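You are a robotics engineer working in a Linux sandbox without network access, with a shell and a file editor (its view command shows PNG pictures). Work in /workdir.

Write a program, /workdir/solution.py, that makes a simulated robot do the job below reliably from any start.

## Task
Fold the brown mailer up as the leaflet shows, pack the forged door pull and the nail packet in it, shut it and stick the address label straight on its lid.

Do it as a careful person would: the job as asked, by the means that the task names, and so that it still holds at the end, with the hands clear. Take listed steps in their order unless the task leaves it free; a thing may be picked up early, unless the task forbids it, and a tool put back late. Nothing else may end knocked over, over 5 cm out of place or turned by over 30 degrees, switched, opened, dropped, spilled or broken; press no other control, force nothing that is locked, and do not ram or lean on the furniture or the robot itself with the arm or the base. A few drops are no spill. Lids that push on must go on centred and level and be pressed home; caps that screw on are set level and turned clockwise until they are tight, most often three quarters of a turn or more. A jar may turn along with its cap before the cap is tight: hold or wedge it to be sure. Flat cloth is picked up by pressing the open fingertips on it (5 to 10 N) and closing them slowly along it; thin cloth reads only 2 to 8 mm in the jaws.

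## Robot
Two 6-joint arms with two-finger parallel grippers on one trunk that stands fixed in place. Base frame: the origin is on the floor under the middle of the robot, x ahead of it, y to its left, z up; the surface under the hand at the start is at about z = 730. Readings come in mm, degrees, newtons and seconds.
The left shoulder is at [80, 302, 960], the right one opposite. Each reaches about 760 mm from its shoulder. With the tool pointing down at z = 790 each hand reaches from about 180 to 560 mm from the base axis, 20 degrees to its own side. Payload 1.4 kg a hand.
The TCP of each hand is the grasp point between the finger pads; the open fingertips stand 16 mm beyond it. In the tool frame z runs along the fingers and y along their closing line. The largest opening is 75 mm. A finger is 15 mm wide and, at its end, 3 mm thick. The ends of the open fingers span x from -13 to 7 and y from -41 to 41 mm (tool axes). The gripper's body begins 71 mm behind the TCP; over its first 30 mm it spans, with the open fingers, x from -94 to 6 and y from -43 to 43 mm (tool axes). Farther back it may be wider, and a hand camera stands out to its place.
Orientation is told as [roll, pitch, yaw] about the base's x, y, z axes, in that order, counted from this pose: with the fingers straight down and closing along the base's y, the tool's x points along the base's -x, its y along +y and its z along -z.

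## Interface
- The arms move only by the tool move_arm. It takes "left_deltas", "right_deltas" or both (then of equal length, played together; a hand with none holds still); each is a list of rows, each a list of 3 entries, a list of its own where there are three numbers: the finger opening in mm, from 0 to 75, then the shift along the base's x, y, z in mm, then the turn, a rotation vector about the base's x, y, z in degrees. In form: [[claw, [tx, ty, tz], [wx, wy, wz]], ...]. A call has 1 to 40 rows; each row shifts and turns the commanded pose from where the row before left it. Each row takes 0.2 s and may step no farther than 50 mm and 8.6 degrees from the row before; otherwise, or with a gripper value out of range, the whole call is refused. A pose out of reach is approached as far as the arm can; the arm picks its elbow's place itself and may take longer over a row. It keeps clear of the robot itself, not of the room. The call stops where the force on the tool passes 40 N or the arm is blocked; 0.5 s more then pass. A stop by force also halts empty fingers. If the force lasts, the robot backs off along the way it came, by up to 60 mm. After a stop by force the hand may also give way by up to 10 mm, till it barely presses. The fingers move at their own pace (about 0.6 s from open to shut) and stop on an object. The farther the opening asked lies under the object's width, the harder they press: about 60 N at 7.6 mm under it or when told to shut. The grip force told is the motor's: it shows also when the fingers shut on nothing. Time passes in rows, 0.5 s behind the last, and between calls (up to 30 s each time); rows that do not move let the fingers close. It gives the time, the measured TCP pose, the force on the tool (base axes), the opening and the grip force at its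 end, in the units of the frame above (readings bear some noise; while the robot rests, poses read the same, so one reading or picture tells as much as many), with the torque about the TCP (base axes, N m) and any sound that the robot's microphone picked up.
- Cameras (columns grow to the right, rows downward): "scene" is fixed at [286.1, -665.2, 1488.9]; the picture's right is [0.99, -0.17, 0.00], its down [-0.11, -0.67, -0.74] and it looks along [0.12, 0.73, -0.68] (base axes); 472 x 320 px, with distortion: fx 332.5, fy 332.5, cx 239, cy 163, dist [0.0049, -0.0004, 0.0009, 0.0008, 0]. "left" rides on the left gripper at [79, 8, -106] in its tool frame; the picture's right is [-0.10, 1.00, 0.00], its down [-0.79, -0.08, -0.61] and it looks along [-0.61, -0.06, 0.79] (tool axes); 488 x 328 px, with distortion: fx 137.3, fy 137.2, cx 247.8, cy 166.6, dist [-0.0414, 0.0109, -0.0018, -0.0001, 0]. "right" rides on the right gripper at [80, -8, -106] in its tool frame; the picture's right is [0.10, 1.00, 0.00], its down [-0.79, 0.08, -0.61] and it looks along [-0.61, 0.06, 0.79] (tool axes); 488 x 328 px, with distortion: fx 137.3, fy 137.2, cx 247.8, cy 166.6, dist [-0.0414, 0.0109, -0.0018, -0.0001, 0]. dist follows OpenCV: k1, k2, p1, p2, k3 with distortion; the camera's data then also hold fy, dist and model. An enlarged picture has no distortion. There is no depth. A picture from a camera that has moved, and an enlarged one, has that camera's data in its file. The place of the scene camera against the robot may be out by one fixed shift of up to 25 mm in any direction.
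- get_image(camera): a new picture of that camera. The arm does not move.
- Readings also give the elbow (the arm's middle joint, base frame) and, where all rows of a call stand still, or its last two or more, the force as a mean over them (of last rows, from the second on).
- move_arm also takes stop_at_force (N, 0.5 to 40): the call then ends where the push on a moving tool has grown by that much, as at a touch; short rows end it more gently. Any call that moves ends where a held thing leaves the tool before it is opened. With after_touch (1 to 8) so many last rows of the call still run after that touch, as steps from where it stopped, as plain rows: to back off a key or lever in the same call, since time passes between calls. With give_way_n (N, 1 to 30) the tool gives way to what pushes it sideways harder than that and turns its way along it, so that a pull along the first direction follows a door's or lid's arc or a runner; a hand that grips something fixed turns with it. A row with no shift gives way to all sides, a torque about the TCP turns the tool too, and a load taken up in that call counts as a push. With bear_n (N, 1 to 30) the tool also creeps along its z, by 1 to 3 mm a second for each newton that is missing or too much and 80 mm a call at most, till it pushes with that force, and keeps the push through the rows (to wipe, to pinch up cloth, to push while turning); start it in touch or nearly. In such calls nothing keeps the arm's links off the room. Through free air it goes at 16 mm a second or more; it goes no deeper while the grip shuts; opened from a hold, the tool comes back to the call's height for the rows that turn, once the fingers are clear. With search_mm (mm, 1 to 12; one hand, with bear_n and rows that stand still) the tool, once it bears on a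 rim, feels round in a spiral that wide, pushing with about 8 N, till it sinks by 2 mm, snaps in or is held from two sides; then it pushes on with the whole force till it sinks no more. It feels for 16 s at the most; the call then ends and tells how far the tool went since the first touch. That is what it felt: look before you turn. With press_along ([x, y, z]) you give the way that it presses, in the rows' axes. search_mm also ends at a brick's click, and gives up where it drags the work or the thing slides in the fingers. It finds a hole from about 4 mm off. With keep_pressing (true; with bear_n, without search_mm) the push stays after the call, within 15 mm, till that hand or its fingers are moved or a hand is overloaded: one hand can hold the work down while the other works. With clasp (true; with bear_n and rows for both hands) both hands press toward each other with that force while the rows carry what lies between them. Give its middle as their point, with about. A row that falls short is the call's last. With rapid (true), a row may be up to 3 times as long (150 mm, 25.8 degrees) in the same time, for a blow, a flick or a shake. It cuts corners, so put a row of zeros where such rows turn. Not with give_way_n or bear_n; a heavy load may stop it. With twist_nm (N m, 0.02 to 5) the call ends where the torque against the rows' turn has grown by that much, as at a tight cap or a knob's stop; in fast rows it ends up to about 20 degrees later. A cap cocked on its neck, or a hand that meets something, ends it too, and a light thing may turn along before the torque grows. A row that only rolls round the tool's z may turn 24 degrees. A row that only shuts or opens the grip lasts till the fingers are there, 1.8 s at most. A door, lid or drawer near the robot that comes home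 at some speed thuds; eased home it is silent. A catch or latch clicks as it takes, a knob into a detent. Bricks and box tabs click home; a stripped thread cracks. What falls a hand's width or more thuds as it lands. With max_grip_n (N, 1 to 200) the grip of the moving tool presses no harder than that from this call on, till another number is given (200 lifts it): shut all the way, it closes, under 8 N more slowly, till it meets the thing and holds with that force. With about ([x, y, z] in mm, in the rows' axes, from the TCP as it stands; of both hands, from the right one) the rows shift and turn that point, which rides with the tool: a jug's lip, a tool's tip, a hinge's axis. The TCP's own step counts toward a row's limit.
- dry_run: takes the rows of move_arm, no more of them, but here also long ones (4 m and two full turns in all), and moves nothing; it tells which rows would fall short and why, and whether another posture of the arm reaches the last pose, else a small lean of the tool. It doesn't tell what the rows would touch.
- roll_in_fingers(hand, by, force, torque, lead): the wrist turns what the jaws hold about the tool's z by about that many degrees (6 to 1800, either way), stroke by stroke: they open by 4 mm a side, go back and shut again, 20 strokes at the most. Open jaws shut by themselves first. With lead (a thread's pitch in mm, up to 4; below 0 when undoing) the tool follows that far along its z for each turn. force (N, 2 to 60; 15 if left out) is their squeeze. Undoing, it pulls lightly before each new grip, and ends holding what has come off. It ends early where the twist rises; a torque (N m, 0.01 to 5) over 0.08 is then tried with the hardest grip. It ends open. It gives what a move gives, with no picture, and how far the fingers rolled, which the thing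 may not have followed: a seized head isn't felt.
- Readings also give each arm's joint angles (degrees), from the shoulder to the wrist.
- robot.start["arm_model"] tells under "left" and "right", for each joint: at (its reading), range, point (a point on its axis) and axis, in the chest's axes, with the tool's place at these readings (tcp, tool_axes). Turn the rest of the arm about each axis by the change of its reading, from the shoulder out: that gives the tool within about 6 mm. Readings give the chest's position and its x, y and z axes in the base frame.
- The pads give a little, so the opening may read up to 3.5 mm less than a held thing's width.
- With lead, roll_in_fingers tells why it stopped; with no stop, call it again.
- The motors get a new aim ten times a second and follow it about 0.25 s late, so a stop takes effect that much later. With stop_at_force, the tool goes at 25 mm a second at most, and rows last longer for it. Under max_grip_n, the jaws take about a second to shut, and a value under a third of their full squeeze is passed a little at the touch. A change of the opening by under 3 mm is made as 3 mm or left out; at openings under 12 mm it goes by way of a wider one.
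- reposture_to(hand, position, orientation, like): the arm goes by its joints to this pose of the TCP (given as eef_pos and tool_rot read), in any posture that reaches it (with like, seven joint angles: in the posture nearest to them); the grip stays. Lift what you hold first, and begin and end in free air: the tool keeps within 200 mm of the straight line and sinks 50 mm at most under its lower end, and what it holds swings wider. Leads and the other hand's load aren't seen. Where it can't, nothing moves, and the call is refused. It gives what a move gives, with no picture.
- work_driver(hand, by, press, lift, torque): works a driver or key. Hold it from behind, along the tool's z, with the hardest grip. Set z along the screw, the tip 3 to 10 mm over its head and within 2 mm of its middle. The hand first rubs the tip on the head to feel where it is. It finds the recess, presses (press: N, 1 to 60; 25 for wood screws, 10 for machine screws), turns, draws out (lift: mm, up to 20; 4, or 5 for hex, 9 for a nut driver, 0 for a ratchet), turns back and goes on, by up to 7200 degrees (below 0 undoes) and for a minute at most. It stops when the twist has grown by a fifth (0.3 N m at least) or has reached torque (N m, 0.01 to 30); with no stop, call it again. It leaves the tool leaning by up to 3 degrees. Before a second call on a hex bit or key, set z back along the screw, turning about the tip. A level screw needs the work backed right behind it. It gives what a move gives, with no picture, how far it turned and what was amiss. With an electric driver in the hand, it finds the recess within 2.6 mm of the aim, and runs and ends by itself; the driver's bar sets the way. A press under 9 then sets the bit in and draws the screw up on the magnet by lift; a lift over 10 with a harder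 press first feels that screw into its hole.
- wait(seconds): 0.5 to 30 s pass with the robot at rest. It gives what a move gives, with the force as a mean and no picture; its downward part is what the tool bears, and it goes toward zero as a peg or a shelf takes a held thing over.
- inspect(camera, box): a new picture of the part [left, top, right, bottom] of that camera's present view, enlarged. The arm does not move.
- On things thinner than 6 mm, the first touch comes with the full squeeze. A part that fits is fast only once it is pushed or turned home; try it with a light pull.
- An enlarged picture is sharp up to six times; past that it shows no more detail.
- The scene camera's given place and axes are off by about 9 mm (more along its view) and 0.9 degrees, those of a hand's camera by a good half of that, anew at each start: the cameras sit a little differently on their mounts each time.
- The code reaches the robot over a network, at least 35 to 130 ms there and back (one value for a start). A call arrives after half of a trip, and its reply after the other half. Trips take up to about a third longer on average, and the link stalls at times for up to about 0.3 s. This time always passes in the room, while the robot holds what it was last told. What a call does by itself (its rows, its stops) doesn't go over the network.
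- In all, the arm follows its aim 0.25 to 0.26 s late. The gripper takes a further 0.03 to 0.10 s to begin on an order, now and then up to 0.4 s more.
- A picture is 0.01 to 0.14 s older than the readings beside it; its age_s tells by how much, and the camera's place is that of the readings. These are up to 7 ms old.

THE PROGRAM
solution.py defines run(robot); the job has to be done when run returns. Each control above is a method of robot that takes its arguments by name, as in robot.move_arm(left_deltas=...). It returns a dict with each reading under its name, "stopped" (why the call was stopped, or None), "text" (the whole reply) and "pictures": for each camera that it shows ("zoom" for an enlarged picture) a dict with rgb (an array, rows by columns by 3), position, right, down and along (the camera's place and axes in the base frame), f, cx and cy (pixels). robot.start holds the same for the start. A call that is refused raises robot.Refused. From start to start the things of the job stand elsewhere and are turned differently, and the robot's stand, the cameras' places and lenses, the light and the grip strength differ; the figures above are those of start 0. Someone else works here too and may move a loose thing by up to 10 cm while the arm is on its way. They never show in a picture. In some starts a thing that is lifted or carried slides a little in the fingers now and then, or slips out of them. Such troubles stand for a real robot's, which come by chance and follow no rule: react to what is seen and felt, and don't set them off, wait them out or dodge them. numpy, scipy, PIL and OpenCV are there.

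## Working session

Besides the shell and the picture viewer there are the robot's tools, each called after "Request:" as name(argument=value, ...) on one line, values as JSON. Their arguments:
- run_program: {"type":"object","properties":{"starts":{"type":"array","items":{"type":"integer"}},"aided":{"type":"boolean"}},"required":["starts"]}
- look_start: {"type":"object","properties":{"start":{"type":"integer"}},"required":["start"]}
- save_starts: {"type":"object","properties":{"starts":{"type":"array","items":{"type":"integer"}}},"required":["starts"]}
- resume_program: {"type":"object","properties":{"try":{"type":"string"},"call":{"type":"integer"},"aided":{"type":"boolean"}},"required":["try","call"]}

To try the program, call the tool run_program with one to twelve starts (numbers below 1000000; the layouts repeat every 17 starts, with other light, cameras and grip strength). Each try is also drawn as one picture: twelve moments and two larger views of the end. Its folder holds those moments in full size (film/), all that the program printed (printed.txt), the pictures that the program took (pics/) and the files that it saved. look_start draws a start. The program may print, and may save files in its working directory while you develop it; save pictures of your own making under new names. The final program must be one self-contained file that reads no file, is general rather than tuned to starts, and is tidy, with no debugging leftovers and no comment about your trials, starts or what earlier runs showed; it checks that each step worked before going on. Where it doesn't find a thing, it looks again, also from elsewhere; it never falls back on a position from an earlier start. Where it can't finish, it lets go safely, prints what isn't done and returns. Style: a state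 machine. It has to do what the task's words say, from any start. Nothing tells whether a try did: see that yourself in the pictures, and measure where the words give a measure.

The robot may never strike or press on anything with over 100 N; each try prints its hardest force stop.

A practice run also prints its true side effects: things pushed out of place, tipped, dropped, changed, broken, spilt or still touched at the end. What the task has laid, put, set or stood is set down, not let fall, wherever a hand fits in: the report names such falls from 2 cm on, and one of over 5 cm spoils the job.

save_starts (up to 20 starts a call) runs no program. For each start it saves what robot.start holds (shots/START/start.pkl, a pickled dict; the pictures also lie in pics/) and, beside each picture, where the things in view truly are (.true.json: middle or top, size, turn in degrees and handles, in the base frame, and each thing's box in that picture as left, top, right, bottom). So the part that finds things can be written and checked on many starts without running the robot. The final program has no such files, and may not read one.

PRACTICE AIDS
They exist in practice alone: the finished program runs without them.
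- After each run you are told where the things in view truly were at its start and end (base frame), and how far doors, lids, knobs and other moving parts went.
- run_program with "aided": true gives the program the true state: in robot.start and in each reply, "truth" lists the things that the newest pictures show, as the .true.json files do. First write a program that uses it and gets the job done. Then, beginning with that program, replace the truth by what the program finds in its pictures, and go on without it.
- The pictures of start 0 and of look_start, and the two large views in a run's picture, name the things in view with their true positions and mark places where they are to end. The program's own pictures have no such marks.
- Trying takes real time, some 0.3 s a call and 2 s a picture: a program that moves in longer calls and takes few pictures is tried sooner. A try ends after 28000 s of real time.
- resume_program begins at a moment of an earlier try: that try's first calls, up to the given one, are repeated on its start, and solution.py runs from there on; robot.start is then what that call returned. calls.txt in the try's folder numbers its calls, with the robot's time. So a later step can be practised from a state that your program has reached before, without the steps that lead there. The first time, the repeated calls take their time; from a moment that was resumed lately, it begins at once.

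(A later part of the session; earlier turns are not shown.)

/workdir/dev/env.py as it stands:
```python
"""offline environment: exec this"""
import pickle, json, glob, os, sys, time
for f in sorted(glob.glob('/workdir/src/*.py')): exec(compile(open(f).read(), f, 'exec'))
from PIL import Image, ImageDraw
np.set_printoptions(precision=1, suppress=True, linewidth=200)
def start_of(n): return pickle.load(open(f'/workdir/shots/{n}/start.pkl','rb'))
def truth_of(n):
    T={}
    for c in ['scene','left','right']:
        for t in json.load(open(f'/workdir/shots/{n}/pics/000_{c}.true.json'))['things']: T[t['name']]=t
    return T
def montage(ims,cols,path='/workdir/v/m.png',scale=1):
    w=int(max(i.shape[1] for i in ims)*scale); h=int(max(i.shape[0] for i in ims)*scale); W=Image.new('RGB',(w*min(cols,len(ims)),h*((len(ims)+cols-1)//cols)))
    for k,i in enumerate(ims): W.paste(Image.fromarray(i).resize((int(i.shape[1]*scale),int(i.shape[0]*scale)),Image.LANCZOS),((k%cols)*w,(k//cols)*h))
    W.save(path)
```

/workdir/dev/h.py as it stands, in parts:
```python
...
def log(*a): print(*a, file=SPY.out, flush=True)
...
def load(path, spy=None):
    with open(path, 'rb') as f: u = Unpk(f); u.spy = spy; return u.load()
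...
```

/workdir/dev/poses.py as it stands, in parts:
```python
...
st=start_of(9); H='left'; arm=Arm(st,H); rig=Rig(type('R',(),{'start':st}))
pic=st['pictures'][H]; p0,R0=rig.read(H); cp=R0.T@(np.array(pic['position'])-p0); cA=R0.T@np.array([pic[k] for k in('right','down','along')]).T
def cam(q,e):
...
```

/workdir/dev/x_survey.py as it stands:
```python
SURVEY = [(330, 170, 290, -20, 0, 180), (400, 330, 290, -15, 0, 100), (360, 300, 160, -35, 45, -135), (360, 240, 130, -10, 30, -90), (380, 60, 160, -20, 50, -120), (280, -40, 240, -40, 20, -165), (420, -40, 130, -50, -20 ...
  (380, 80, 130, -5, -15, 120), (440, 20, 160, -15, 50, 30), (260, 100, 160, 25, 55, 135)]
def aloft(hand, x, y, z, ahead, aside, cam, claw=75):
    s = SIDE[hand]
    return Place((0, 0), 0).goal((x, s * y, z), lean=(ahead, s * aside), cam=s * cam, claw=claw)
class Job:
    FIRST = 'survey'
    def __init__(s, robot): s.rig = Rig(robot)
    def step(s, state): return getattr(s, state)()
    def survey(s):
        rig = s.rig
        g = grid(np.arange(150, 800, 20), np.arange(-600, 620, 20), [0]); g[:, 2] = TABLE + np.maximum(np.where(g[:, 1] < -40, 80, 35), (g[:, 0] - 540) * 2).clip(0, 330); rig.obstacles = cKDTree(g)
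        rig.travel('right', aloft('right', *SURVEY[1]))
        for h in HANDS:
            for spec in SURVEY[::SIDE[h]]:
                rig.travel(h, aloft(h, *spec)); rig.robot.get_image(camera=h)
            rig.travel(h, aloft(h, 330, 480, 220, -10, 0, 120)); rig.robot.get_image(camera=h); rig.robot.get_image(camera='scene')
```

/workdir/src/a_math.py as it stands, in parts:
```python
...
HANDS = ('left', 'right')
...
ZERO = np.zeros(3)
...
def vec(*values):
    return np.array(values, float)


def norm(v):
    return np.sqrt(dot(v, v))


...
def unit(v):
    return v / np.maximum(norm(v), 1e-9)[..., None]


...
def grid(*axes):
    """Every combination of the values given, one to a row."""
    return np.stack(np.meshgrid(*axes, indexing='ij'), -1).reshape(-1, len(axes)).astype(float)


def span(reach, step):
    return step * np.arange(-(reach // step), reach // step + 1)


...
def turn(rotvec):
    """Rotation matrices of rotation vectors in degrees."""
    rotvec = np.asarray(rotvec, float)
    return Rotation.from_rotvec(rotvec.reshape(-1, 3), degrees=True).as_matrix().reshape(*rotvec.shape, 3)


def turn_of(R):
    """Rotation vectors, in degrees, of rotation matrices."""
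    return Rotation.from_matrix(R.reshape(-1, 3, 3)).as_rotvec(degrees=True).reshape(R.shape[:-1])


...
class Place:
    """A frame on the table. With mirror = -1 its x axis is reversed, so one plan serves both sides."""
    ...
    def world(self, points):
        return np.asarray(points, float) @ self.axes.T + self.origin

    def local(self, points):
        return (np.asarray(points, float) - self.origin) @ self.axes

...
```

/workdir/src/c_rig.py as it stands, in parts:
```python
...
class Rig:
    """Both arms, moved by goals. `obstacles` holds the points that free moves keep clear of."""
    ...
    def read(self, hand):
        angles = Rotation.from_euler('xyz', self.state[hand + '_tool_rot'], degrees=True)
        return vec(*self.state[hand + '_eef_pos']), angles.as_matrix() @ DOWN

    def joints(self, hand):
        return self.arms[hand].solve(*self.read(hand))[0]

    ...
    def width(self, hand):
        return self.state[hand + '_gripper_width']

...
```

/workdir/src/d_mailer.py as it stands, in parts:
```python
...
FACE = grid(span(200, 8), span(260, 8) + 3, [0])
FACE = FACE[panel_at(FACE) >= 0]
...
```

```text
truly, at the start (base frame, mm): brown mailer middle [388.0, 97.0, 731.0], turned 155.0 degrees; forged door pull middle [546.0, 308.0, 744.0], turned 96.0 degrees; brown mailer inside top [386.0, 93.0, 733.0], turned 155.0 degrees; nail packet middle [429.0, 301.0, 739.0], turned 3.0 degrees; address label middle [494.0, -269.0, 805.0], turned -87.0 degrees; brown mailer right lid wing middle [234.0, -7.0, 731.0], turned to 0.0 degrees (shut 90.0, open 0.0); brown mailer lid middle [321.0, -46.0, 731.0], turned to -0.0 degrees (shut 90.0, open 0.0); brown mailer right front ear middle [323.0, 213.0, 731.0], turned to -0.0 degrees (shut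 90.0, open 0.0); brown mailer tuck flap middle [289.0, -113.0, 731.0], turned to -0.0 degrees (shut 90.0, open 0.0); brown mailer back wall middle [354.0, 24.0, 731.0], turned to -0.0 degrees (shut 90.0, open 0.0); brown mailer right back ear middle [256.0, 72.0, 731.0], turned to 0.0 degrees (shut 90.0, open 0.0); brown mailer right outer wall middle [284.0, 145.0, 731.0], turned to -0.0 degrees (shut 90.0, open 0.0); brown mailer right wall top middle [258.0, 157.0, 731.0], turned to 0.0 degrees (shut 90.0, open 0.0); brown mailer right inner wall middle [233.0, 169.0, 731.0], turned to 0.0 degrees (shut 90.0, open 0.0); brown mailer front wall middle [421.0, 168.0, 731.0], turned to 0.0 degrees (shut 90.0, open 0.0); brown mailer left lid wing middle [407.0, -87.0, 731.0], turned to 0.0 degrees (shut 90.0, open 0.0)
truly, at the end (base frame, mm): brown mailer middle [388.0, 97.0, 731.0], turned 155.0 degrees; forged door pull middle [546.0, 308.0, 744.0], turned 96.0 degrees; brown mailer inside top [386.0, 93.0, 733.0], turned 155.0 degrees; nail packet middle [429.0, 301.0, 739.0], turned 3.0 degrees; address label middle [494.0, -269.0, 805.0], turned -87.0 degrees; brown mailer right front ear middle [323.0, 213.0, 731.0], turned to -0.0 degrees (shut 90.0, open 0.0); label feeder middle [554.0, -266.0, 767.0], turned -87.0 degrees; brown mailer front wall middle [421.0, 168.0, 731.0], turned to 0.0 degrees (shut 90.0, open 0.0); brown mailer right inner wall middle [233.0, 169.0, 731.0], turned to 0.0 degrees (shut 90.0, open 0.0); brown mailer right wall top middle [258.0, 157.0, 731.0], turned to 0.0 degrees (shut 90.0, open 0.0); brown mailer right outer wall middle [284.0, 145.0, 731.0], turned to -0.0 degrees (shut 90.0, open 0.0); brown mailer tuck flap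 middle [289.0, -113.0, 731.0], turned to -0.0 degrees (shut 90.0, open 0.0)
truly, parts that move: brown mailer right lid wing turns from 90 (shut) to 0 (open) degrees: 0 at the start, 0 to 0 on the way, 0 at the end; brown mailer lid turns from 90 (shut) to 0 (open) degrees: -0 at the start, -0 to -0 on the way, -0 at the end; brown mailer right front ear turns from 90 (shut) to 0 (open) degrees: -0 at the start, -0 to -0 on the way, -0 at the end; brown mailer tuck flap turns from 90 (shut) to 0 (open) degrees: -0 at the start, -0 to -0 on the way, -0 at the end; brown mailer back wall turns from 90 (shut) to 0 (open) degrees: -0 at the start, -0 to -0 on the way, -0 at the end; brown mailer right back ear turns from 90 (shut) to 0 (open) degrees: 0 at the start, 0 to 0 on the way, 0 at the end; brown mailer right outer wall turns from 90 (shut) to 0 (open) degrees: -0 at the start, -0 to -0 on the way, -0 at the end; brown mailer right wall top turns from 90 (shut) to 0 (open) degrees: 0 at the start, 0 to 0 on the way, 0 at the end
None @47 cpu 1 wall 54

start 12: the program ran to its end; ended at 68 s after 47 calls; force stops 0; side effects: none; picture: runs/073_start12/film.png
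truly, at the start (base frame, mm): brown mailer middle [306.0, -54.0, 731.0], turned 27.0 degrees; forged door pull middle [383.0, 319.0, 744.0], turned 81.0 degrees; brown mailer inside top [304.0, -50.0, 733.0], turned 27.0 degrees; nail packet middle [246.0, 270.0, 739.0], turned -62.0 degrees; address label middle [302.0, -328.0, 805.0], turned -72.0 degrees; brown mailer front wall middle [342.0, -125.0, 731.0], turned to 0.0 degrees (shut 90.0, open 0.0); brown mailer right lid wing middle [320.0, 131.0, 731.0], turned to 0.0 degrees (shut 90.0, open 0.0); label feeder middle [359.0, -309.0, 767.0], turned -72.0 degrees; brown mailer right front ear middle [438.0, -75.0, 731.0], turned to -0.0 degrees (shut 90.0, open 0.0); brown mailer left front ear middle [244.0, -172.0, 731.0], turned to -0.0 degrees (shut 90.0, open 0.0); brown mailer right back ear middle [368.0, 65.0, 731.0], turned to 0.0 degrees (shut 90.0, open 0.0); brown mailer tuck flap middle [202.0, 153.0, 731.0], turned to -0.0 degrees (shut 90.0, open 0.0); brown mailer right outer wall middle [408.0, -3.0, 731.0], turned to -0.0 degrees (shut 90.0, open 0.0); brown mailer lid middle [236.0, 87.0, 731.0], turned to -0.0 degrees (shut 90.0, open 0.0); brown mailer left outer wall middle [204.0, -105.0, 731.0], turned to -0.0 degrees (shut 90.0, open 0.0); brown mailer right wall top middle [434.0, 10.0, 731.0], turned to 0.0 degrees (shut 90.0, open 0.0)
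truly, at the end (base frame, mm): brown mailer middle [306.0, -54.0, 731.0], turned 27.0 degrees; forged door pull middle [383.0, 319.0, 744.0], turned 81.0 degrees; brown mailer inside top [304.0, -50.0, 733.0], turned 27.0 degrees; nail packet middle [246.0, 270.0, 739.0], turned -62.0 degrees; address label middle [302.0, -328.0, 805.0], turned -72.0 degrees; label feeder middle [359.0, -309.0, 767.0], turned -72.0 degrees; brown mailer left front ear middle [244.0, -172.0, 731.0], turned to -0.0 degrees (shut 90.0, open 0.0); brown mailer right lid wing middle [320.0, 131.0, 731.0], turned to 0.0 degrees (shut 90.0, open 0.0); brown mailer tuck flap middle [202.0, 153.0, 731.0], turned to -0.0 degrees (shut 90.0, open 0.0); brown mailer front wall middle [342.0, -125.0, 731.0], turned to 0.0 degrees (shut 90.0, open 0.0)
truly, parts that move: brown mailer front wall turns from 90 (shut) to 0 (open) degrees: 0 at the start, 0 to 0 on the way, 0 at the end; brown mailer right lid wing turns from 90 (shut) to 0 (open) degrees: 0 at the start, 0 to 0 on the way, 0 at the end; brown mailer right front ear turns from 90 (shut) to 0 (open) degrees: -0 at the start, -0 to -0 on the way, -0 at the end; brown mailer left front ear turns from 90 (shut) to 0 (open) degrees: -0 at the start, -0 to -0 on the way, -0 at the end; brown mailer right back ear turns from 90 (shut) to 0 (open) degrees: 0 at the start, 0 to 0 on the way, 0 at the end; brown mailer tuck flap turns from 90 (shut) to 0 (open) degrees: -0 at the start, -0 to -0 on the way, -0 at the end; brown mailer right outer wall turns from 90 (shut) to 0 (open) degrees: -0 at the start, -0 to -0 on the way, -0 at the end; brown mailer lid turns from 90 (shut) to 0 (open) degrees: -0 at the start, -0 to -0 on the way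, -0 at the end
None @47 cpu 1 wall 58

start 13: the program ran to its end; ended at 70 s after 47 calls; force stops 0; side effects: none; picture: runs/073_start13/film.png
truly, at the start (base frame, mm): brown mailer middle [439.0, 127.0, 731.0], turned 141.0 degrees; forged door pull middle [475.0, 286.0, 744.0], turned -7.0 degrees; brown mailer inside top [436.0, 124.0, 733.0], turned 141.0 degrees; nail packet middle [590.0, 365.0, 739.0], turned -127.0 degrees; address label middle [559.0, -179.0, 805.0], turned -87.0 degrees; brown mailer tuck flap middle [293.0, -54.0, 731.0], turned to -0.0 degrees (shut 90.0, open 0.0); brown mailer lid middle [340.0, 4.0, 731.0], turned to -0.0 degrees (shut 90.0, open 0.0); brown mailer right lid wing middle [265.0, 63.0, 731.0], turned to 0.0 degrees (shut 90.0, open 0.0); brown mailer right front ear middle [404.0, 256.0, 731.0], turned to -0.0 degrees (shut 90.0, open 0.0); brown mailer left lid wing middle [414.0, -57.0, 731.0], turned to 0.0 degrees (shut 90.0, open 0.0); brown mailer right inner wall middle [306.0, 234.0, 731.0], turned to 0.0 degrees (shut 90.0, open 0.0); brown mailer back wall middle [389.0, 65.0, 731.0], turned to -0.0 degrees (shut 90.0, open 0.0); brown mailer right wall top middle [328.0, 216.0, 731.0], turned to 0.0 degrees (shut 90.0, open 0.0); brown mailer right outer wall middle [350.0, 198.0, 731.0], turned to -0.0 degrees (shut 90.0, open 0.0); brown mailer right back ear middle [306.0, 134.0, 731.0], turned to 0.0 degrees (shut 90.0, open 0.0); brown mailer front wall middle [489.0, 188.0, 731.0], turned to 0.0 degrees (shut 90.0, open 0.0)
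truly, at the end (base frame, mm): brown mailer middle [439.0, 127.0, 731.0], turned 141.0 degrees; forged door pull middle [475.0, 286.0, 744.0], turned -7.0 degrees; brown mailer inside top [436.0, 124.0, 733.0], turned 141.0 degrees; nail packet middle [590.0, 365.0, 739.0], turned -127.0 degrees; address label middle [559.0, -179.0, 805.0], turned -87.0 degrees; brown mailer right front ear middle [404.0, 256.0, 731.0], turned to -0.0 degrees (shut 90.0, open 0.0); brown mailer right inner wall middle [306.0, 234.0, 731.0], turned to 0.0 degrees (shut 90.0, open 0.0); brown mailer right wall top middle [328.0, 216.0, 731.0], turned to 0.0 degrees (shut 90.0, open 0.0); brown mailer right outer wall middle [350.0, 198.0, 731.0], turned to -0.0 degrees (shut 90.0, open 0.0); brown mailer front wall middle [489.0, 188.0, 731.0], turned to 0.0 degrees (shut 90.0, open 0.0); brown mailer right back ear middle [306.0, 134.0, 731.0], turned to 0.0 degrees (shut 90.0, open 0.0)
truly, parts that move: brown mailer tuck flap turns from 90 (shut) to 0 (open) degrees: -0 at the start, -0 to -0 on the way, -0 at the end; brown mailer lid turns from 90 (shut) to 0 (open) degrees: -0 at the start, -0 to -0 on the way, -0 at the end; brown mailer right lid wing turns from 90 (shut) to 0 (open) degrees: 0 at the start, 0 to 0 on the way, 0 at the end; brown mailer right front ear turns from 90 (shut) to 0 (open) degrees: -0 at the start, -0 to -0 on the way, -0 at the end; brown mailer left lid wing turns from 90 (shut) to 0 (open) degrees: 0 at the start, 0 to 0 on the way, 0 at the end; brown mailer right inner wall turns from 90 (shut) to 0 (open) degrees: 0 at the start, 0 to 0 on the way, 0 at the end; brown mailer back wall turns from 90 (shut) to 0 (open) degrees: -0 at the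 start, -0 to -0 on the way, -0 at the end; brown mailer right wall top turns from 90 (shut) to 0 (open) degrees: 0 at the start, 0 to 0 on the way, 0 at the end
None @47 cpu 1 wall 55

start 14: the program ran to its end; ended at 68 s after 47 calls; force stops 0; side effects: none; picture: runs/073_start14/film.png
truly, at the start (base frame, mm): brown mailer middle [369.0, 156.0, 731.0], turned 27.0 degrees; forged door pull middle [553.0, 464.0, 744.0], turned -70.0 degrees; brown mailer inside top [367.0, 160.0, 733.0], turned 27.0 degrees; nail packet middle [312.0, 448.0, 739.0], turned -19.0 degrees; address label middle [395.0, -119.0, 805.0], turned -87.0 degrees; brown mailer left front ear middle [307.0, 37.0, 731.0], turned to -0.0 degrees (shut 90.0, open 0.0); brown mailer left wall top middle [241.0, 91.0, 731.0], turned to -0.0 degrees (shut 90.0, open 0.0); brown mailer left inner wall middle [216.0, 79.0, 731.0], turned to -0.0 degrees (shut 90.0, open 0.0); brown mailer left outer wall middle [267.0, 105.0, 731.0], turned to -0.0 degrees (shut 90.0, open 0.0); brown mailer front wall middle [405.0, 86.0, 731.0], turned to 0.0 degrees (shut 90.0, open 0.0); brown mailer left back ear middle [237.0, 177.0, 731.0], turned to 0.0 degrees (shut 90.0, open 0.0); label feeder middle [456.0, -115.0, 767.0], turned -87.0 degrees; brown mailer lid middle [297.0, 297.0, 731.0], turned to -0.0 degrees (shut 90.0, open 0.0); brown mailer tuck flap middle [264.0, 363.0, 731.0], turned to -0.0 degrees (shut 90.0, open 0.0); brown mailer right lid wing middle [382.0, 341.0, 731.0], turned to 0.0 degrees (shut 90.0, open 0.0); brown mailer left lid wing middle [212.0, 254.0, 731.0], turned to 0.0 degrees (shut 90.0, open 0.0)
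truly, at the end (base frame, mm): brown mailer middle [369.0, 156.0, 731.0], turned 27.0 degrees; forged door pull middle [553.0, 464.0, 744.0], turned -70.0 degrees; brown mailer inside top [367.0, 160.0, 733.0], turned 27.0 degrees; nail packet middle [312.0, 448.0, 739.0], turned -19.0 degrees; address label middle [395.0, -119.0, 805.0], turned -87.0 degrees; brown mailer tuck flap middle [264.0, 363.0, 731.0], turned to -0.0 degrees (shut 90.0, open 0.0); brown mailer right lid wing middle [382.0, 341.0, 731.0], turned to 0.0 degrees (shut 90.0, open 0.0); brown mailer lid middle [297.0, 297.0, 731.0], turned to -0.0 degrees (shut 90.0, open 0.0); brown mailer right back ear middle [430.0, 275.0, 731.0], turned to 0.0 degrees (shut 90.0, open 0.0); brown mailer back wall middle [332.0, 227.0, 731.0], turned to -0.0 degrees (shut 90.0, open 0.0); brown mailer left lid wing middle [212.0, 254.0, 731.0], turned to 0.0 degrees (shut 90.0, open 0.0); brown mailer right outer wall middle [470.0, 208.0, 731.0], turned to -0.0 degrees (shut 90.0, open 0.0); brown mailer right wall top middle [496.0, 221.0, 731.0], turned to 0.0 degrees (shut 90.0, open 0.0); brown mailer right inner wall middle [521.0, 234.0, 731.0], turned to 0.0 degrees (shut 90.0, open 0.0); brown mailer left back ear middle [237.0, 177.0, 731.0], turned to 0.0 degrees (shut 90.0, open 0.0); grooved corner post middle [447.0, -789.0, 740.0], turned -90.0 degrees
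truly, parts that move: brown mailer left front ear turns from 90 (shut) to 0 (open) degrees: -0 at the start, -0 to -0 on the way, -0 at the end; brown mailer left wall top turns from 90 (shut) to 0 (open) degrees: -0 at the start, -0 to -0 on the way, -0 at the end; brown mailer left inner wall turns from 90 (shut) to 0 (open) degrees: -0 at the start, -0 to -0 on the way, -0 at the end; brown mailer left outer wall turns from 90 (shut) to 0 (open) degrees: -0 at the start, -0 to -0 on the way, -0 at the end; brown mailer front wall turns from 90 (shut) to 0 (open) degrees: 0 at the start, 0 to 0 on the way, 0 at the end; brown mailer left back ear turns from 90 (shut) to 0 (open) degrees: 0 at the start, 0 to 0 on the way, 0 at the end; brown mailer lid turns from 90 (shut) to 0 (open) degrees: -0 at the start, -0 to -0 on the way, -0 at the end; brown mailer tuck flap turns from 90 (shut) to 0 (open) degrees: -0 at the start, -0 to -0 on the way, -0 at the end
None @47 cpu 1 wall 53

start 15: the program ran to its end; ended at 70 s after 47 calls; force stops 0; side effects: none; picture: runs/073_start15/film.png
truly, at the start (base frame, mm): brown mailer middle [375.0, 75.0, 731.0], turned -153.0 degrees; forged door pull middle [609.0, 189.0, 744.0], turned -71.0 degrees; brown mailer inside top [377.0, 71.0, 733.0], turned -153.0 degrees; nail packet middle [448.0, 273.0, 739.0], turned -142.0 degrees; address label middle [373.0, -343.0, 805.0], turned -118.0 degrees; brown mailer right lid wing middle [363.0, -110.0, 731.0], turned to 0.0 degrees (shut 90.0, open 0.0); brown mailer right back ear middle [314.0, -44.0, 731.0], turned to 0.0 degrees (shut 90.0, open 0.0); brown mailer right outer wall middle [274.0, 23.0, 731.0], turned to -0.0 degrees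 (shut 90.0, open 0.0); brown mailer right wall top middle [248.0, 10.0, 731.0], turned to -0.0 degrees (shut 90.0, open 0.0); brown mailer lid middle [447.0, -65.0, 731.0], turned to -0.0 degrees (shut 90.0, open 0.0); brown mailer back wall middle [412.0, 4.0, 731.0], turned to -0.0 degrees (shut 90.0, open 0.0); brown mailer right inner wall middle [223.0, -3.0, 731.0], turned to -0.0 degrees (shut 90.0, open 0.0); brown mailer front wall middle [339.0, 145.0, 731.0], turned to 0.0 degrees (shut 90.0, open 0.0); brown mailer left front ear middle [436.0, 194.0, 731.0], turned to -0.0 degrees (shut 90.0, open 0.0); brown mailer tuck flap middle [481.0, -131.0, 731.0], turned to -0.0 degrees (shut 90.0, open 0.0); brown mailer right front ear middle [243.0, 95.0, 731.0], turned to -0.0 degrees (shut 90.0, open 0.0)
truly, at the end (base frame, mm): brown mailer middle [375.0, 75.0, 731.0], turned -153.0 degrees; forged door pull middle [609.0, 189.0, 744.0], turned -71.0 degrees; brown mailer inside top [377.0, 71.0, 733.0], turned -153.0 degrees; nail packet middle [448.0, 273.0, 739.0], turned -142.0 degrees; address label middle [373.0, -343.0, 805.0], turned -118.0 degrees; label feeder middle [426.0, -371.0, 767.0], turned -118.0 degrees; brown mailer left front ear middle [436.0, 194.0, 731.0], turned to -0.0 degrees (shut 90.0, open 0.0); brown mailer front wall middle [339.0, 145.0, 731.0], turned to 0.0 degrees (shut 90.0, open 0.0); brown mailer right lid wing middle [363.0, -110.0, 731.0], turned to 0.0 degrees (shut 90.0, open 0.0); brown mailer left wall top middle [502.0, 140.0, 731.0], turned to 0.0 degrees (shut 90.0, open 0.0)
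truly, parts that move: brown mailer right lid wing turns from 90 (shut) to 0 (open) degrees: 0 at the start, 0 to 0 on the way, 0 at the end; brown mailer right back ear turns from 90 (shut) to 0 (open) degrees: 0 at the start, 0 to 0 on the way, 0 at the end; brown mailer right outer wall turns from 90 (shut) to 0 (open) degrees: -0 at the start, -0 to -0 on the way, -0 at the end; brown mailer right wall top turns from 90 (shut) to 0 (open) degrees: -0 at the start, -0 to -0 on the way, -0 at the end; brown mailer lid turns from 90 (shut) to 0 (open) degrees: -0 at the start, -0 to -0 on the way, -0 at the end; brown mailer back wall turns from 90 (shut) to 0 (open) degrees: -0 at the start, -0 to -0 on the way, -0 at the end; brown mailer right inner wall turns from 90 (shut) to 0 (open) degrees: -0 at the start, -0 to -0 on the way, -0 at the end; brown mailer front wall turns from 90 (shut) to 0 (open) degrees: 0 at the start, 0 to 0 on the way, 0 at the end
None @47 cpu 1 wall 58

start 16: the program ran to its end; ended at 68 s after 47 calls; force stops 0; side effects: none; picture: runs/073_start16/film.png
truly, at the start (base frame, mm): brown mailer middle [261.0, 25.0, 731.0], turned -63.0 degrees; forged door pull middle [476.0, 294.0, 744.0], turned -105.0 degrees; brown mailer inside top [265.0, 27.0, 733.0], turned -63.0 degrees; nail packet middle [251.0, 351.0, 739.0], turned -64.0 degrees; address label middle [367.0, -215.0, 805.0], turned -92.0 degrees; brown mailer right outer wall middle [312.0, -77.0, 731.0], turned to -0.0 degrees (shut 90.0, open 0.0); brown mailer front wall middle [190.0, -10.0, 731.0], turned to 0.0 degrees (shut 90.0, open 0.0); brown mailer right front ear middle [240.0, -107.0, 731.0], turned to -0.0 degrees (shut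 90.0, open 0.0); brown mailer right wall top middle [325.0, -102.0, 731.0], turned to 0.0 degrees (shut 90.0, open 0.0); brown mailer back wall middle [332.0, 61.0, 731.0], turned to -0.0 degrees (shut 90.0, open 0.0); brown mailer right back ear middle [380.0, -37.0, 731.0], turned to 0.0 degrees (shut 90.0, open 0.0); brown mailer right inner wall middle [338.0, -128.0, 731.0], turned to 0.0 degrees (shut 90.0, open 0.0); brown mailer left outer wall middle [210.0, 127.0, 731.0], turned to -0.0 degrees (shut 90.0, open 0.0); brown mailer left lid wing middle [360.0, 182.0, 731.0], turned to 0.0 degrees (shut 90.0, open 0.0); brown mailer left front ear middle [143.0, 87.0, 731.0], turned to -0.0 degrees (shut 90.0, open 0.0); brown mailer left back ear middle [283.0, 157.0, 731.0], turned to 0.0 degrees (shut 90.0, open 0.0)
truly, at the end (base frame, mm): brown mailer middle [261.0, 25.0, 731.0], turned -63.0 degrees; forged door pull middle [476.0, 294.0, 744.0], turned -105.0 degrees; brown mailer inside top [265.0, 27.0, 733.0], turned -63.0 degrees; nail packet middle [251.0, 351.0, 739.0], turned -64.0 degrees; address label middle [367.0, -215.0, 805.0], turned -92.0 degrees; label feeder middle [427.0, -216.0, 767.0], turned -92.0 degrees; brown mailer left lid wing middle [360.0, 182.0, 731.0], turned to 0.0 degrees (shut 90.0, open 0.0); brown mailer left back ear middle [283.0, 157.0, 731.0], turned to 0.0 degrees (shut 90.0, open 0.0); brown mailer left inner wall middle [185.0, 178.0, 731.0], turned to 0.0 degrees (shut 90.0, open 0.0); brown mailer left wall top middle [197.0, 153.0, 731.0], turned to 0.0 degrees (shut 90.0, open 0.0); brown mailer right inner wall middle [338.0, -128.0, 731.0], turned to 0.0 degrees (shut 90.0, open 0.0); brown mailer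 left outer wall middle [210.0, 127.0, 731.0], turned to -0.0 degrees (shut 90.0, open 0.0); brown mailer tuck flap middle [468.0, 129.0, 731.0], turned to -0.0 degrees (shut 90.0, open 0.0); brown mailer right wall top middle [325.0, -102.0, 731.0], turned to 0.0 degrees (shut 90.0, open 0.0)
truly, parts that move: brown mailer right outer wall turns from 90 (shut) to 0 (open) degrees: -0 at the start, -0 to -0 on the way, -0 at the end; brown mailer front wall turns from 90 (shut) to 0 (open) degrees: 0 at the start, 0 to 0 on the way, 0 at the end; brown mailer right front ear turns from 90 (shut) to 0 (open) degrees: -0 at the start, -0 to -0 on the way, -0 at the end; brown mailer right wall top turns from 90 (shut) to 0 (open) degrees: 0 at the start, 0 to 0 on the way, 0 at the end; brown mailer back wall turns from 90 (shut) to 0 (open) degrees: -0 at the start, -0 to -0 on the way, -0 at the end; brown mailer right back ear turns from 90 (shut) to 0 (open) degrees: 0 at the start, 0 to 0 on the way, 0 at the end; brown mailer right inner wall turns from 90 (shut) to 0 (open) degrees: 0 at the start, 0 to 0 on the way, 0 at the end; brown mailer left outer wall turns from 90 (shut) to 0 (open) degrees: -0 at the start, -0 to -0 on the way, -0 at the end
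None @47 cpu 1 wall 56
```

```bash
cd /workdir
cat > /tmp/q.py <<'E'
exec(open('/workdir/dev/env.py').read())
L=pickle.load(open('/workdir/runs/072_start0/log.pkl','rb'))
montage([l['pic']['rgb'] for l in L],6,scale=.6)
E
python3 /tmp/q.py
```

```text
(no output)
```

View /workdir/v/m.png

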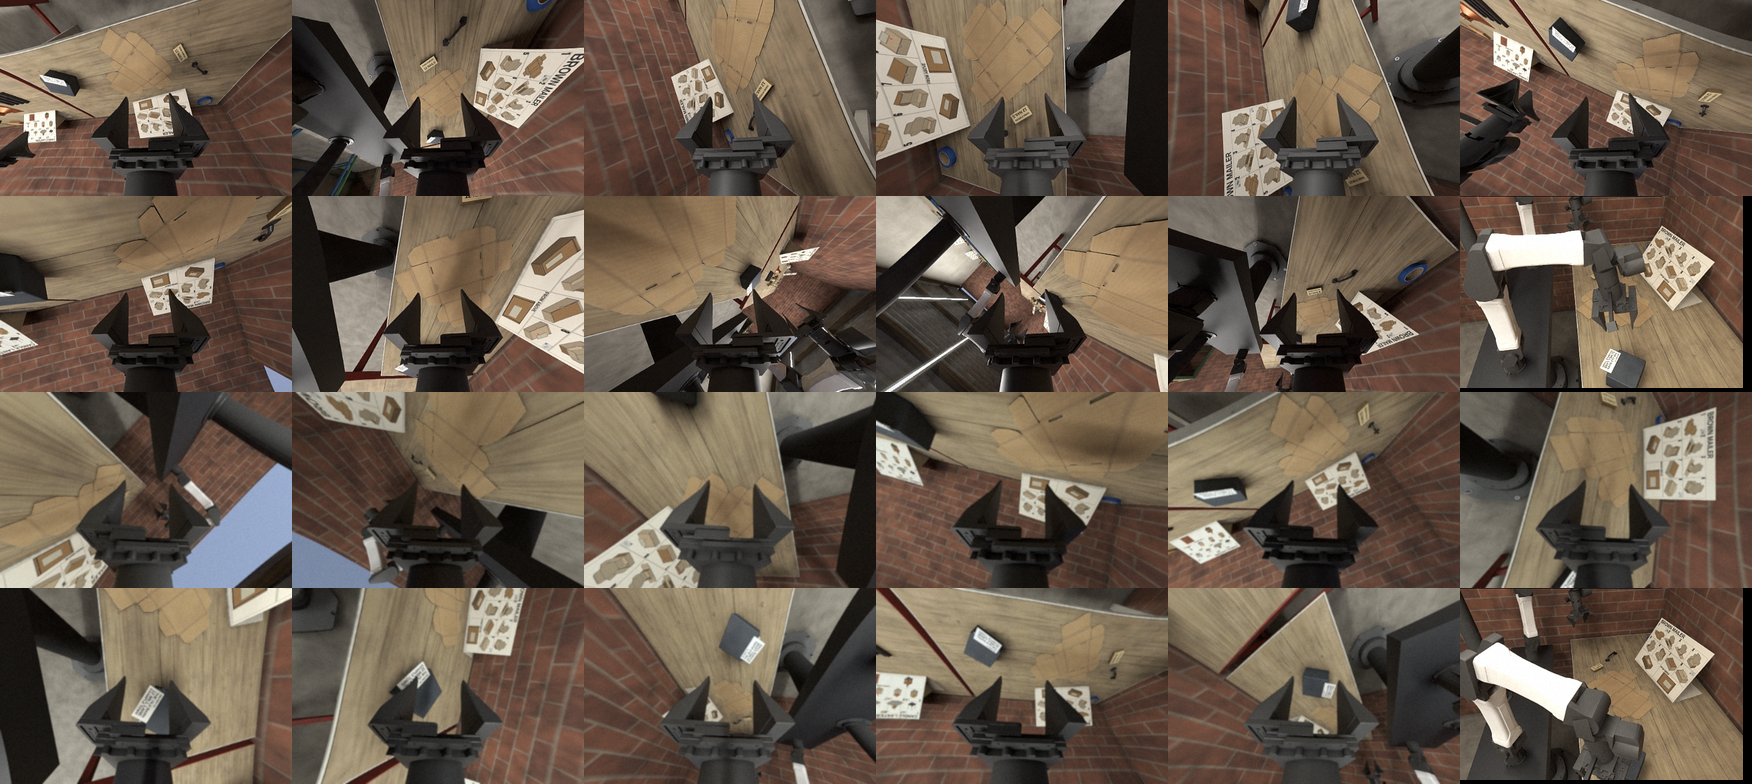

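```bash
cd /workdir; cat > src/e_view.py <<'E'


# ---------------------------------------------------------------- pictures

class View:
    """A picture, with the camera's place, the doubt in it, and how far each pixel sees before it meets the robot.
    A nudge is a shift and a turn of the camera."""

    def __init__(self, picture, camera, rig):
        self.camera, self.rgb = camera, picture['rgb']
        self.focus, self.centre = vec(picture['f'], picture.get('fy', picture['f'])), vec(picture['cx'], picture['cy'])
        self.distortion = vec(*picture.get('dist', [0] * 5))
        self.position, self.axes = vec(*picture['position']), vec(picture['right'], picture['down'], picture['along']).T
        if camera in HANDS:
            p, R = rig.read(camera)
            self.joints, self.position, self.axes = rig.joints(camera), (self.position - p) @ R, R.T @ self.axes
        self.mount = self.position, turn(turn_of(self.axes))
        self.arms = {h: (rig.joints(h), rig.width(h)) for h in HANDS}
        self.load = ZERO
        self.doubt = self.depth = None
        red, green, blue = np.log(cv2.GaussianBlur(self.rgb.astype(np.float32), (0, 0), 0.8) + 2).transpose(2, 0, 1)
        self.light, self.red, self.yellow = (red + green) / 2, red - green, green - blue

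    def pixels(self, points, nudge=np.zeros(6)):
        seen = (points - self.position - nudge[..., None, :3]) @ (turn(nudge[..., 3:]) @ self.axes)
        x, y = (np.where(seen[..., 2] > 0.35 * norm(seen), seen[..., k], 1e4) / np.maximum(seen[..., 2], 1)
                for k in (0, 1))
        k1, k2, p1, p2, _ = self.distortion
        r2 = np.minimum(x * x + y * y, 9)
        scale = 1 + r2 * (k1 + k2 * r2) + 2 * (p1 * y.clip(-3, 3) + p2 * x.clip(-3, 3))
        return np.stack([x * scale + p2 * r2, y * scale + p1 * r2], -1) * self.focus + self.centre

    def rays(self, pixels):
        flat = cv2.undistortPoints(((pixels - self.centre) / self.focus).reshape(-1, 1, 2), np.eye(3), self.distortion)
        return unit(np.c_[flat[:, 0], np.ones(len(flat))] @ self.axes.T).reshape(*pixels.shape[:-1], 3)

    def mask(self, centres, radii):
        rows, columns = self.light.shape
        rays = self.rays(grid(np.arange(1.5, rows, 4), np.arange(1.5, columns, 4))[:, ::-1])
        along = rays @ (centres - self.position).T
        meets = (along > 0) & (norm(centres - self.position) ** 2 - along ** 2 < radii ** 2)
        depth = np.where(meets, along, 1e4).min(1).reshape(-1, len(np.arange(1.5, columns, 4)))
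        self.depth = cv2.resize(depth.astype(np.float32), (columns, rows), interpolation=cv2.INTER_NEAREST)


def sample(image, pixels):
    """An image's values at these pixels; not a number outside it."""
    at = pixels.reshape(-1, 2).clip(-9, 9999).astype(np.float32)
    at = np.r_[at, np.zeros((-len(at) % 1024 + 1024, 2), np.float32)].reshape(-1, 1024, 2)
    values = cv2.remap(image, at, None, cv2.INTER_LINEAR, borderValue=[np.nan] * 4)
    return values.reshape(-1, *image.shape[2:])[:pixels.size // 2].reshape(*pixels.shape[:-1], *image.shape[2:])
E
cat >> dev/env.py <<'E'
class Fake:
    def __init__(s,start): s.start=start
def survey_log(n): return pickle.load(open(glob.glob(f'/workdir/runs/07[23]_start{n}/log.pkl')[0],'rb'))
SURVEYED=[n for n in range(17) if n!=9]
E
cat > /tmp/q.py <<'E'
exec(open('/workdir/dev/env.py').read())
np.set_printoptions(precision=2)
ims=[]
for n in SURVEYED:
    L=survey_log(n); rig=Rig(Fake(start_of(n))); t=L[-1]['all']['brown mailer']; B=Place(t['centre'],t['yaw']); o=f'{n:2d}'
    for k in (0,3,7,21,19,15,11):
        l=L[k]; rig.state=l['state']; v=View(l['pic'],l['cam'],rig); v.position=vec(*l['pic']['position']); v.axes=vec(*[l['pic'][a] for a in('right','down','along')]).T
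        card=B.world(grid(span(50,8),span(60,8)+40,[2])); w=grid(np.arange(280,580,10),np.arange(-400,450,10),[730]); lw=B.local(w); w=w[cKDTree(FACE).query(lw)[0]>45]
        f=lambda X:np.array([np.nanmedian(sample(i,v.pixels(X))) for i in(v.red,v.yellow,v.light)])
        a,b=f(card),f(w); o+=f" |{l['cam'][0]} {b[0]*100:3.0f}{b[1]*100:3.0f} {(a-b)[0]*100:+3.0f}{(a-b)[1]*100:+3.0f}{(a-b)[2]*100:+4.0f}"
        if k in(3,19) and n in(1,5,7,10,12,14):
            c=v.red+.3*v.yellow-(b[0]+.3*b[1]); ims.append(np.vstack([v.rgb[:220],np.repeat(np.clip(c*800+80,0,255).astype(np.uint8)[:220,:,None],3,2)]))
    print(o)
montage(ims,6,scale=.55)
E
python3 /tmp/q.py 2>&1 | grep -v -i warn
```

```text
  f=lambda X:np.array([np.nanmedian(sample(i,v.pixels(X))) for i in(v.red,v.yellow,v.light)])
 0 |l  12 22  +6 +8 +29 |l  14 22  +5 +8 +49 |l  13 20 +10+10  +8 |r  11 23  +7 +8  +8 |r  10 23  +6 +7 +13 |r  10 23  +9 +9  +4 |s  14 26  -9-19 -72
 1 |l  16 30  +4 +8 +43 |l  16 30  +3 +8 +56 |l  17 29  +3 +9 +66 |r  17 29  +4 +8 +31 |r  15 27  +7+10 +20 |r  17 29  +7 +8 +17 |s  17 34  +5 +8 +24
 2 |l  18 31  +6 +7 +13 |l  18 31  +6 +7 +20 |l  19 31  +5 +7 +49 |r  22 30  +6 +7 +13 |r  21 29 +nan+nan+nan |r  22 30 +nan+nan+nan |s  16 30 -11-22 +46
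 3 |l  17 24  +5 +7 +17 |l  18 23  +5 +8 +50 |l  16 20  +6+11 +60 |r  18 23  +5 +7  +9 |r  17 23 +nan+nan+nan |r  18 23  +6 +8  -6 |s  14 20  +6 +7 +17
 4 |l  17 23  +6 +8 +23 |l  17 21  +5+10 +68 |l  16 21  +6 +9 +60 |r  16 21  +5 +8 +22 |r  15 21 +nan+nan+nan |r  15 21  +9 +8  +8 |s  12 20  +5 +7 +19
 5 |l  14 24  +7 +8  +6 |l  11 13  +9+19 +68 |l  13 19 +11+14 +27 |r  16 23  +7 +7  -7 |r  16 23  +5 +7 +16 |r  15 21 +10 +9  -2 |s  19 27  +5 +7 +23
 6 |l  13 24  +5 +7 +27 |l  14 24  +5 +7 +40 |l  14 23  +6 +9 +52 |r  17 25  +6 +7 +21 |r  16 25  +5 +7 +18 |r  18 25  +4 +7 +38 |s  19 29  +4 +6 +22
 7 |l  19 28  +4 +7 +36 |l  19 25  +5+10 +66 |l  18 24  +6+11 +65 |r  16 23  +4 +7 +28 |r  14 22  +6 +9 +13 |r  14 23  +8 +8  +4 |s  13 26  +5 +7 +26
 8 |l  15 21  +6 +8  +5 |l  17 21  +4 +8 +61 |l  14 14  +9+16 +87 |r  16 26  +6 +8  +2 |r  16 26 +nan+nan+nan |r  15 24 +11+11  -5 |s  13 21  +6 +8 +16
10 |l  20 29  +4 +8 +27 |l  20 29  +3 +8 +50 |l  19 27  +5 +9 +57 |r  21 32  +4 +8 +22 |r  20 31  +6 +8 +13 |r  20 32  +6 +8 +37 |s  23 32  +6 +9 +26
11 |l   8 19  +5 +7 +26 |l   7 19  +5 +8 +65 |l   7 18  +6 +9 +63 |r   8 22  +6 +7 +21 |r   7 21 +nan+nan+nan |r   7 20  +8 +9  +2 |s  12 21  +4 +7 +21
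12 |l  22 35  +4 +7 +28 |l  22 34  +4 +8 +32 |l  23 35  +3 +8 +65 |r  19 32  +4 +7 +25 |r  17 31 +nan+nan+nan |r  18 33 +nan+nan+nan |s  18 33  +5 +7 +15
13 |l  18 31  +5 +8 +12 |l  19 30  +4 +9 +63 |l  18 30  +8+10 +49 |r  20 34  +5 +7  +7 |r  20 34 +nan+nan+nan |r  19 33  +9 +8 -18 |s  19 31  -7-15 +11
14 |l  12 19  +6 +8  +7 |l  13 19  +5 +7 +58 |l  12 14  +8+13 +69 |r  10 18  +6 +7  +4 |r  10 18 +nan+nan+nan |r   9 16  +8+10 +26 |s  13  8  +6+20  +7
15 |l  14 27  +4 +7 +28 |l  13 26  +5 +9 +71 |l  12 23  +7+11 +54 |r  14 23  +5 +7 +22 |r  13 23  +6 +7 +22 |r  15 22  +6 +8 +18 |s  19 25  +4 +7 +23
16 |l  18 26  +6 +7 +15 |l  18 26  +5 +8 +34 |l  18 24  +6+10 +55 |r  18 25  +6 +7 +13 |r  16 24 +nan+nan+nan |r  19 25 +nan+nan+nan |s  23 27  +5 +7 +17
```

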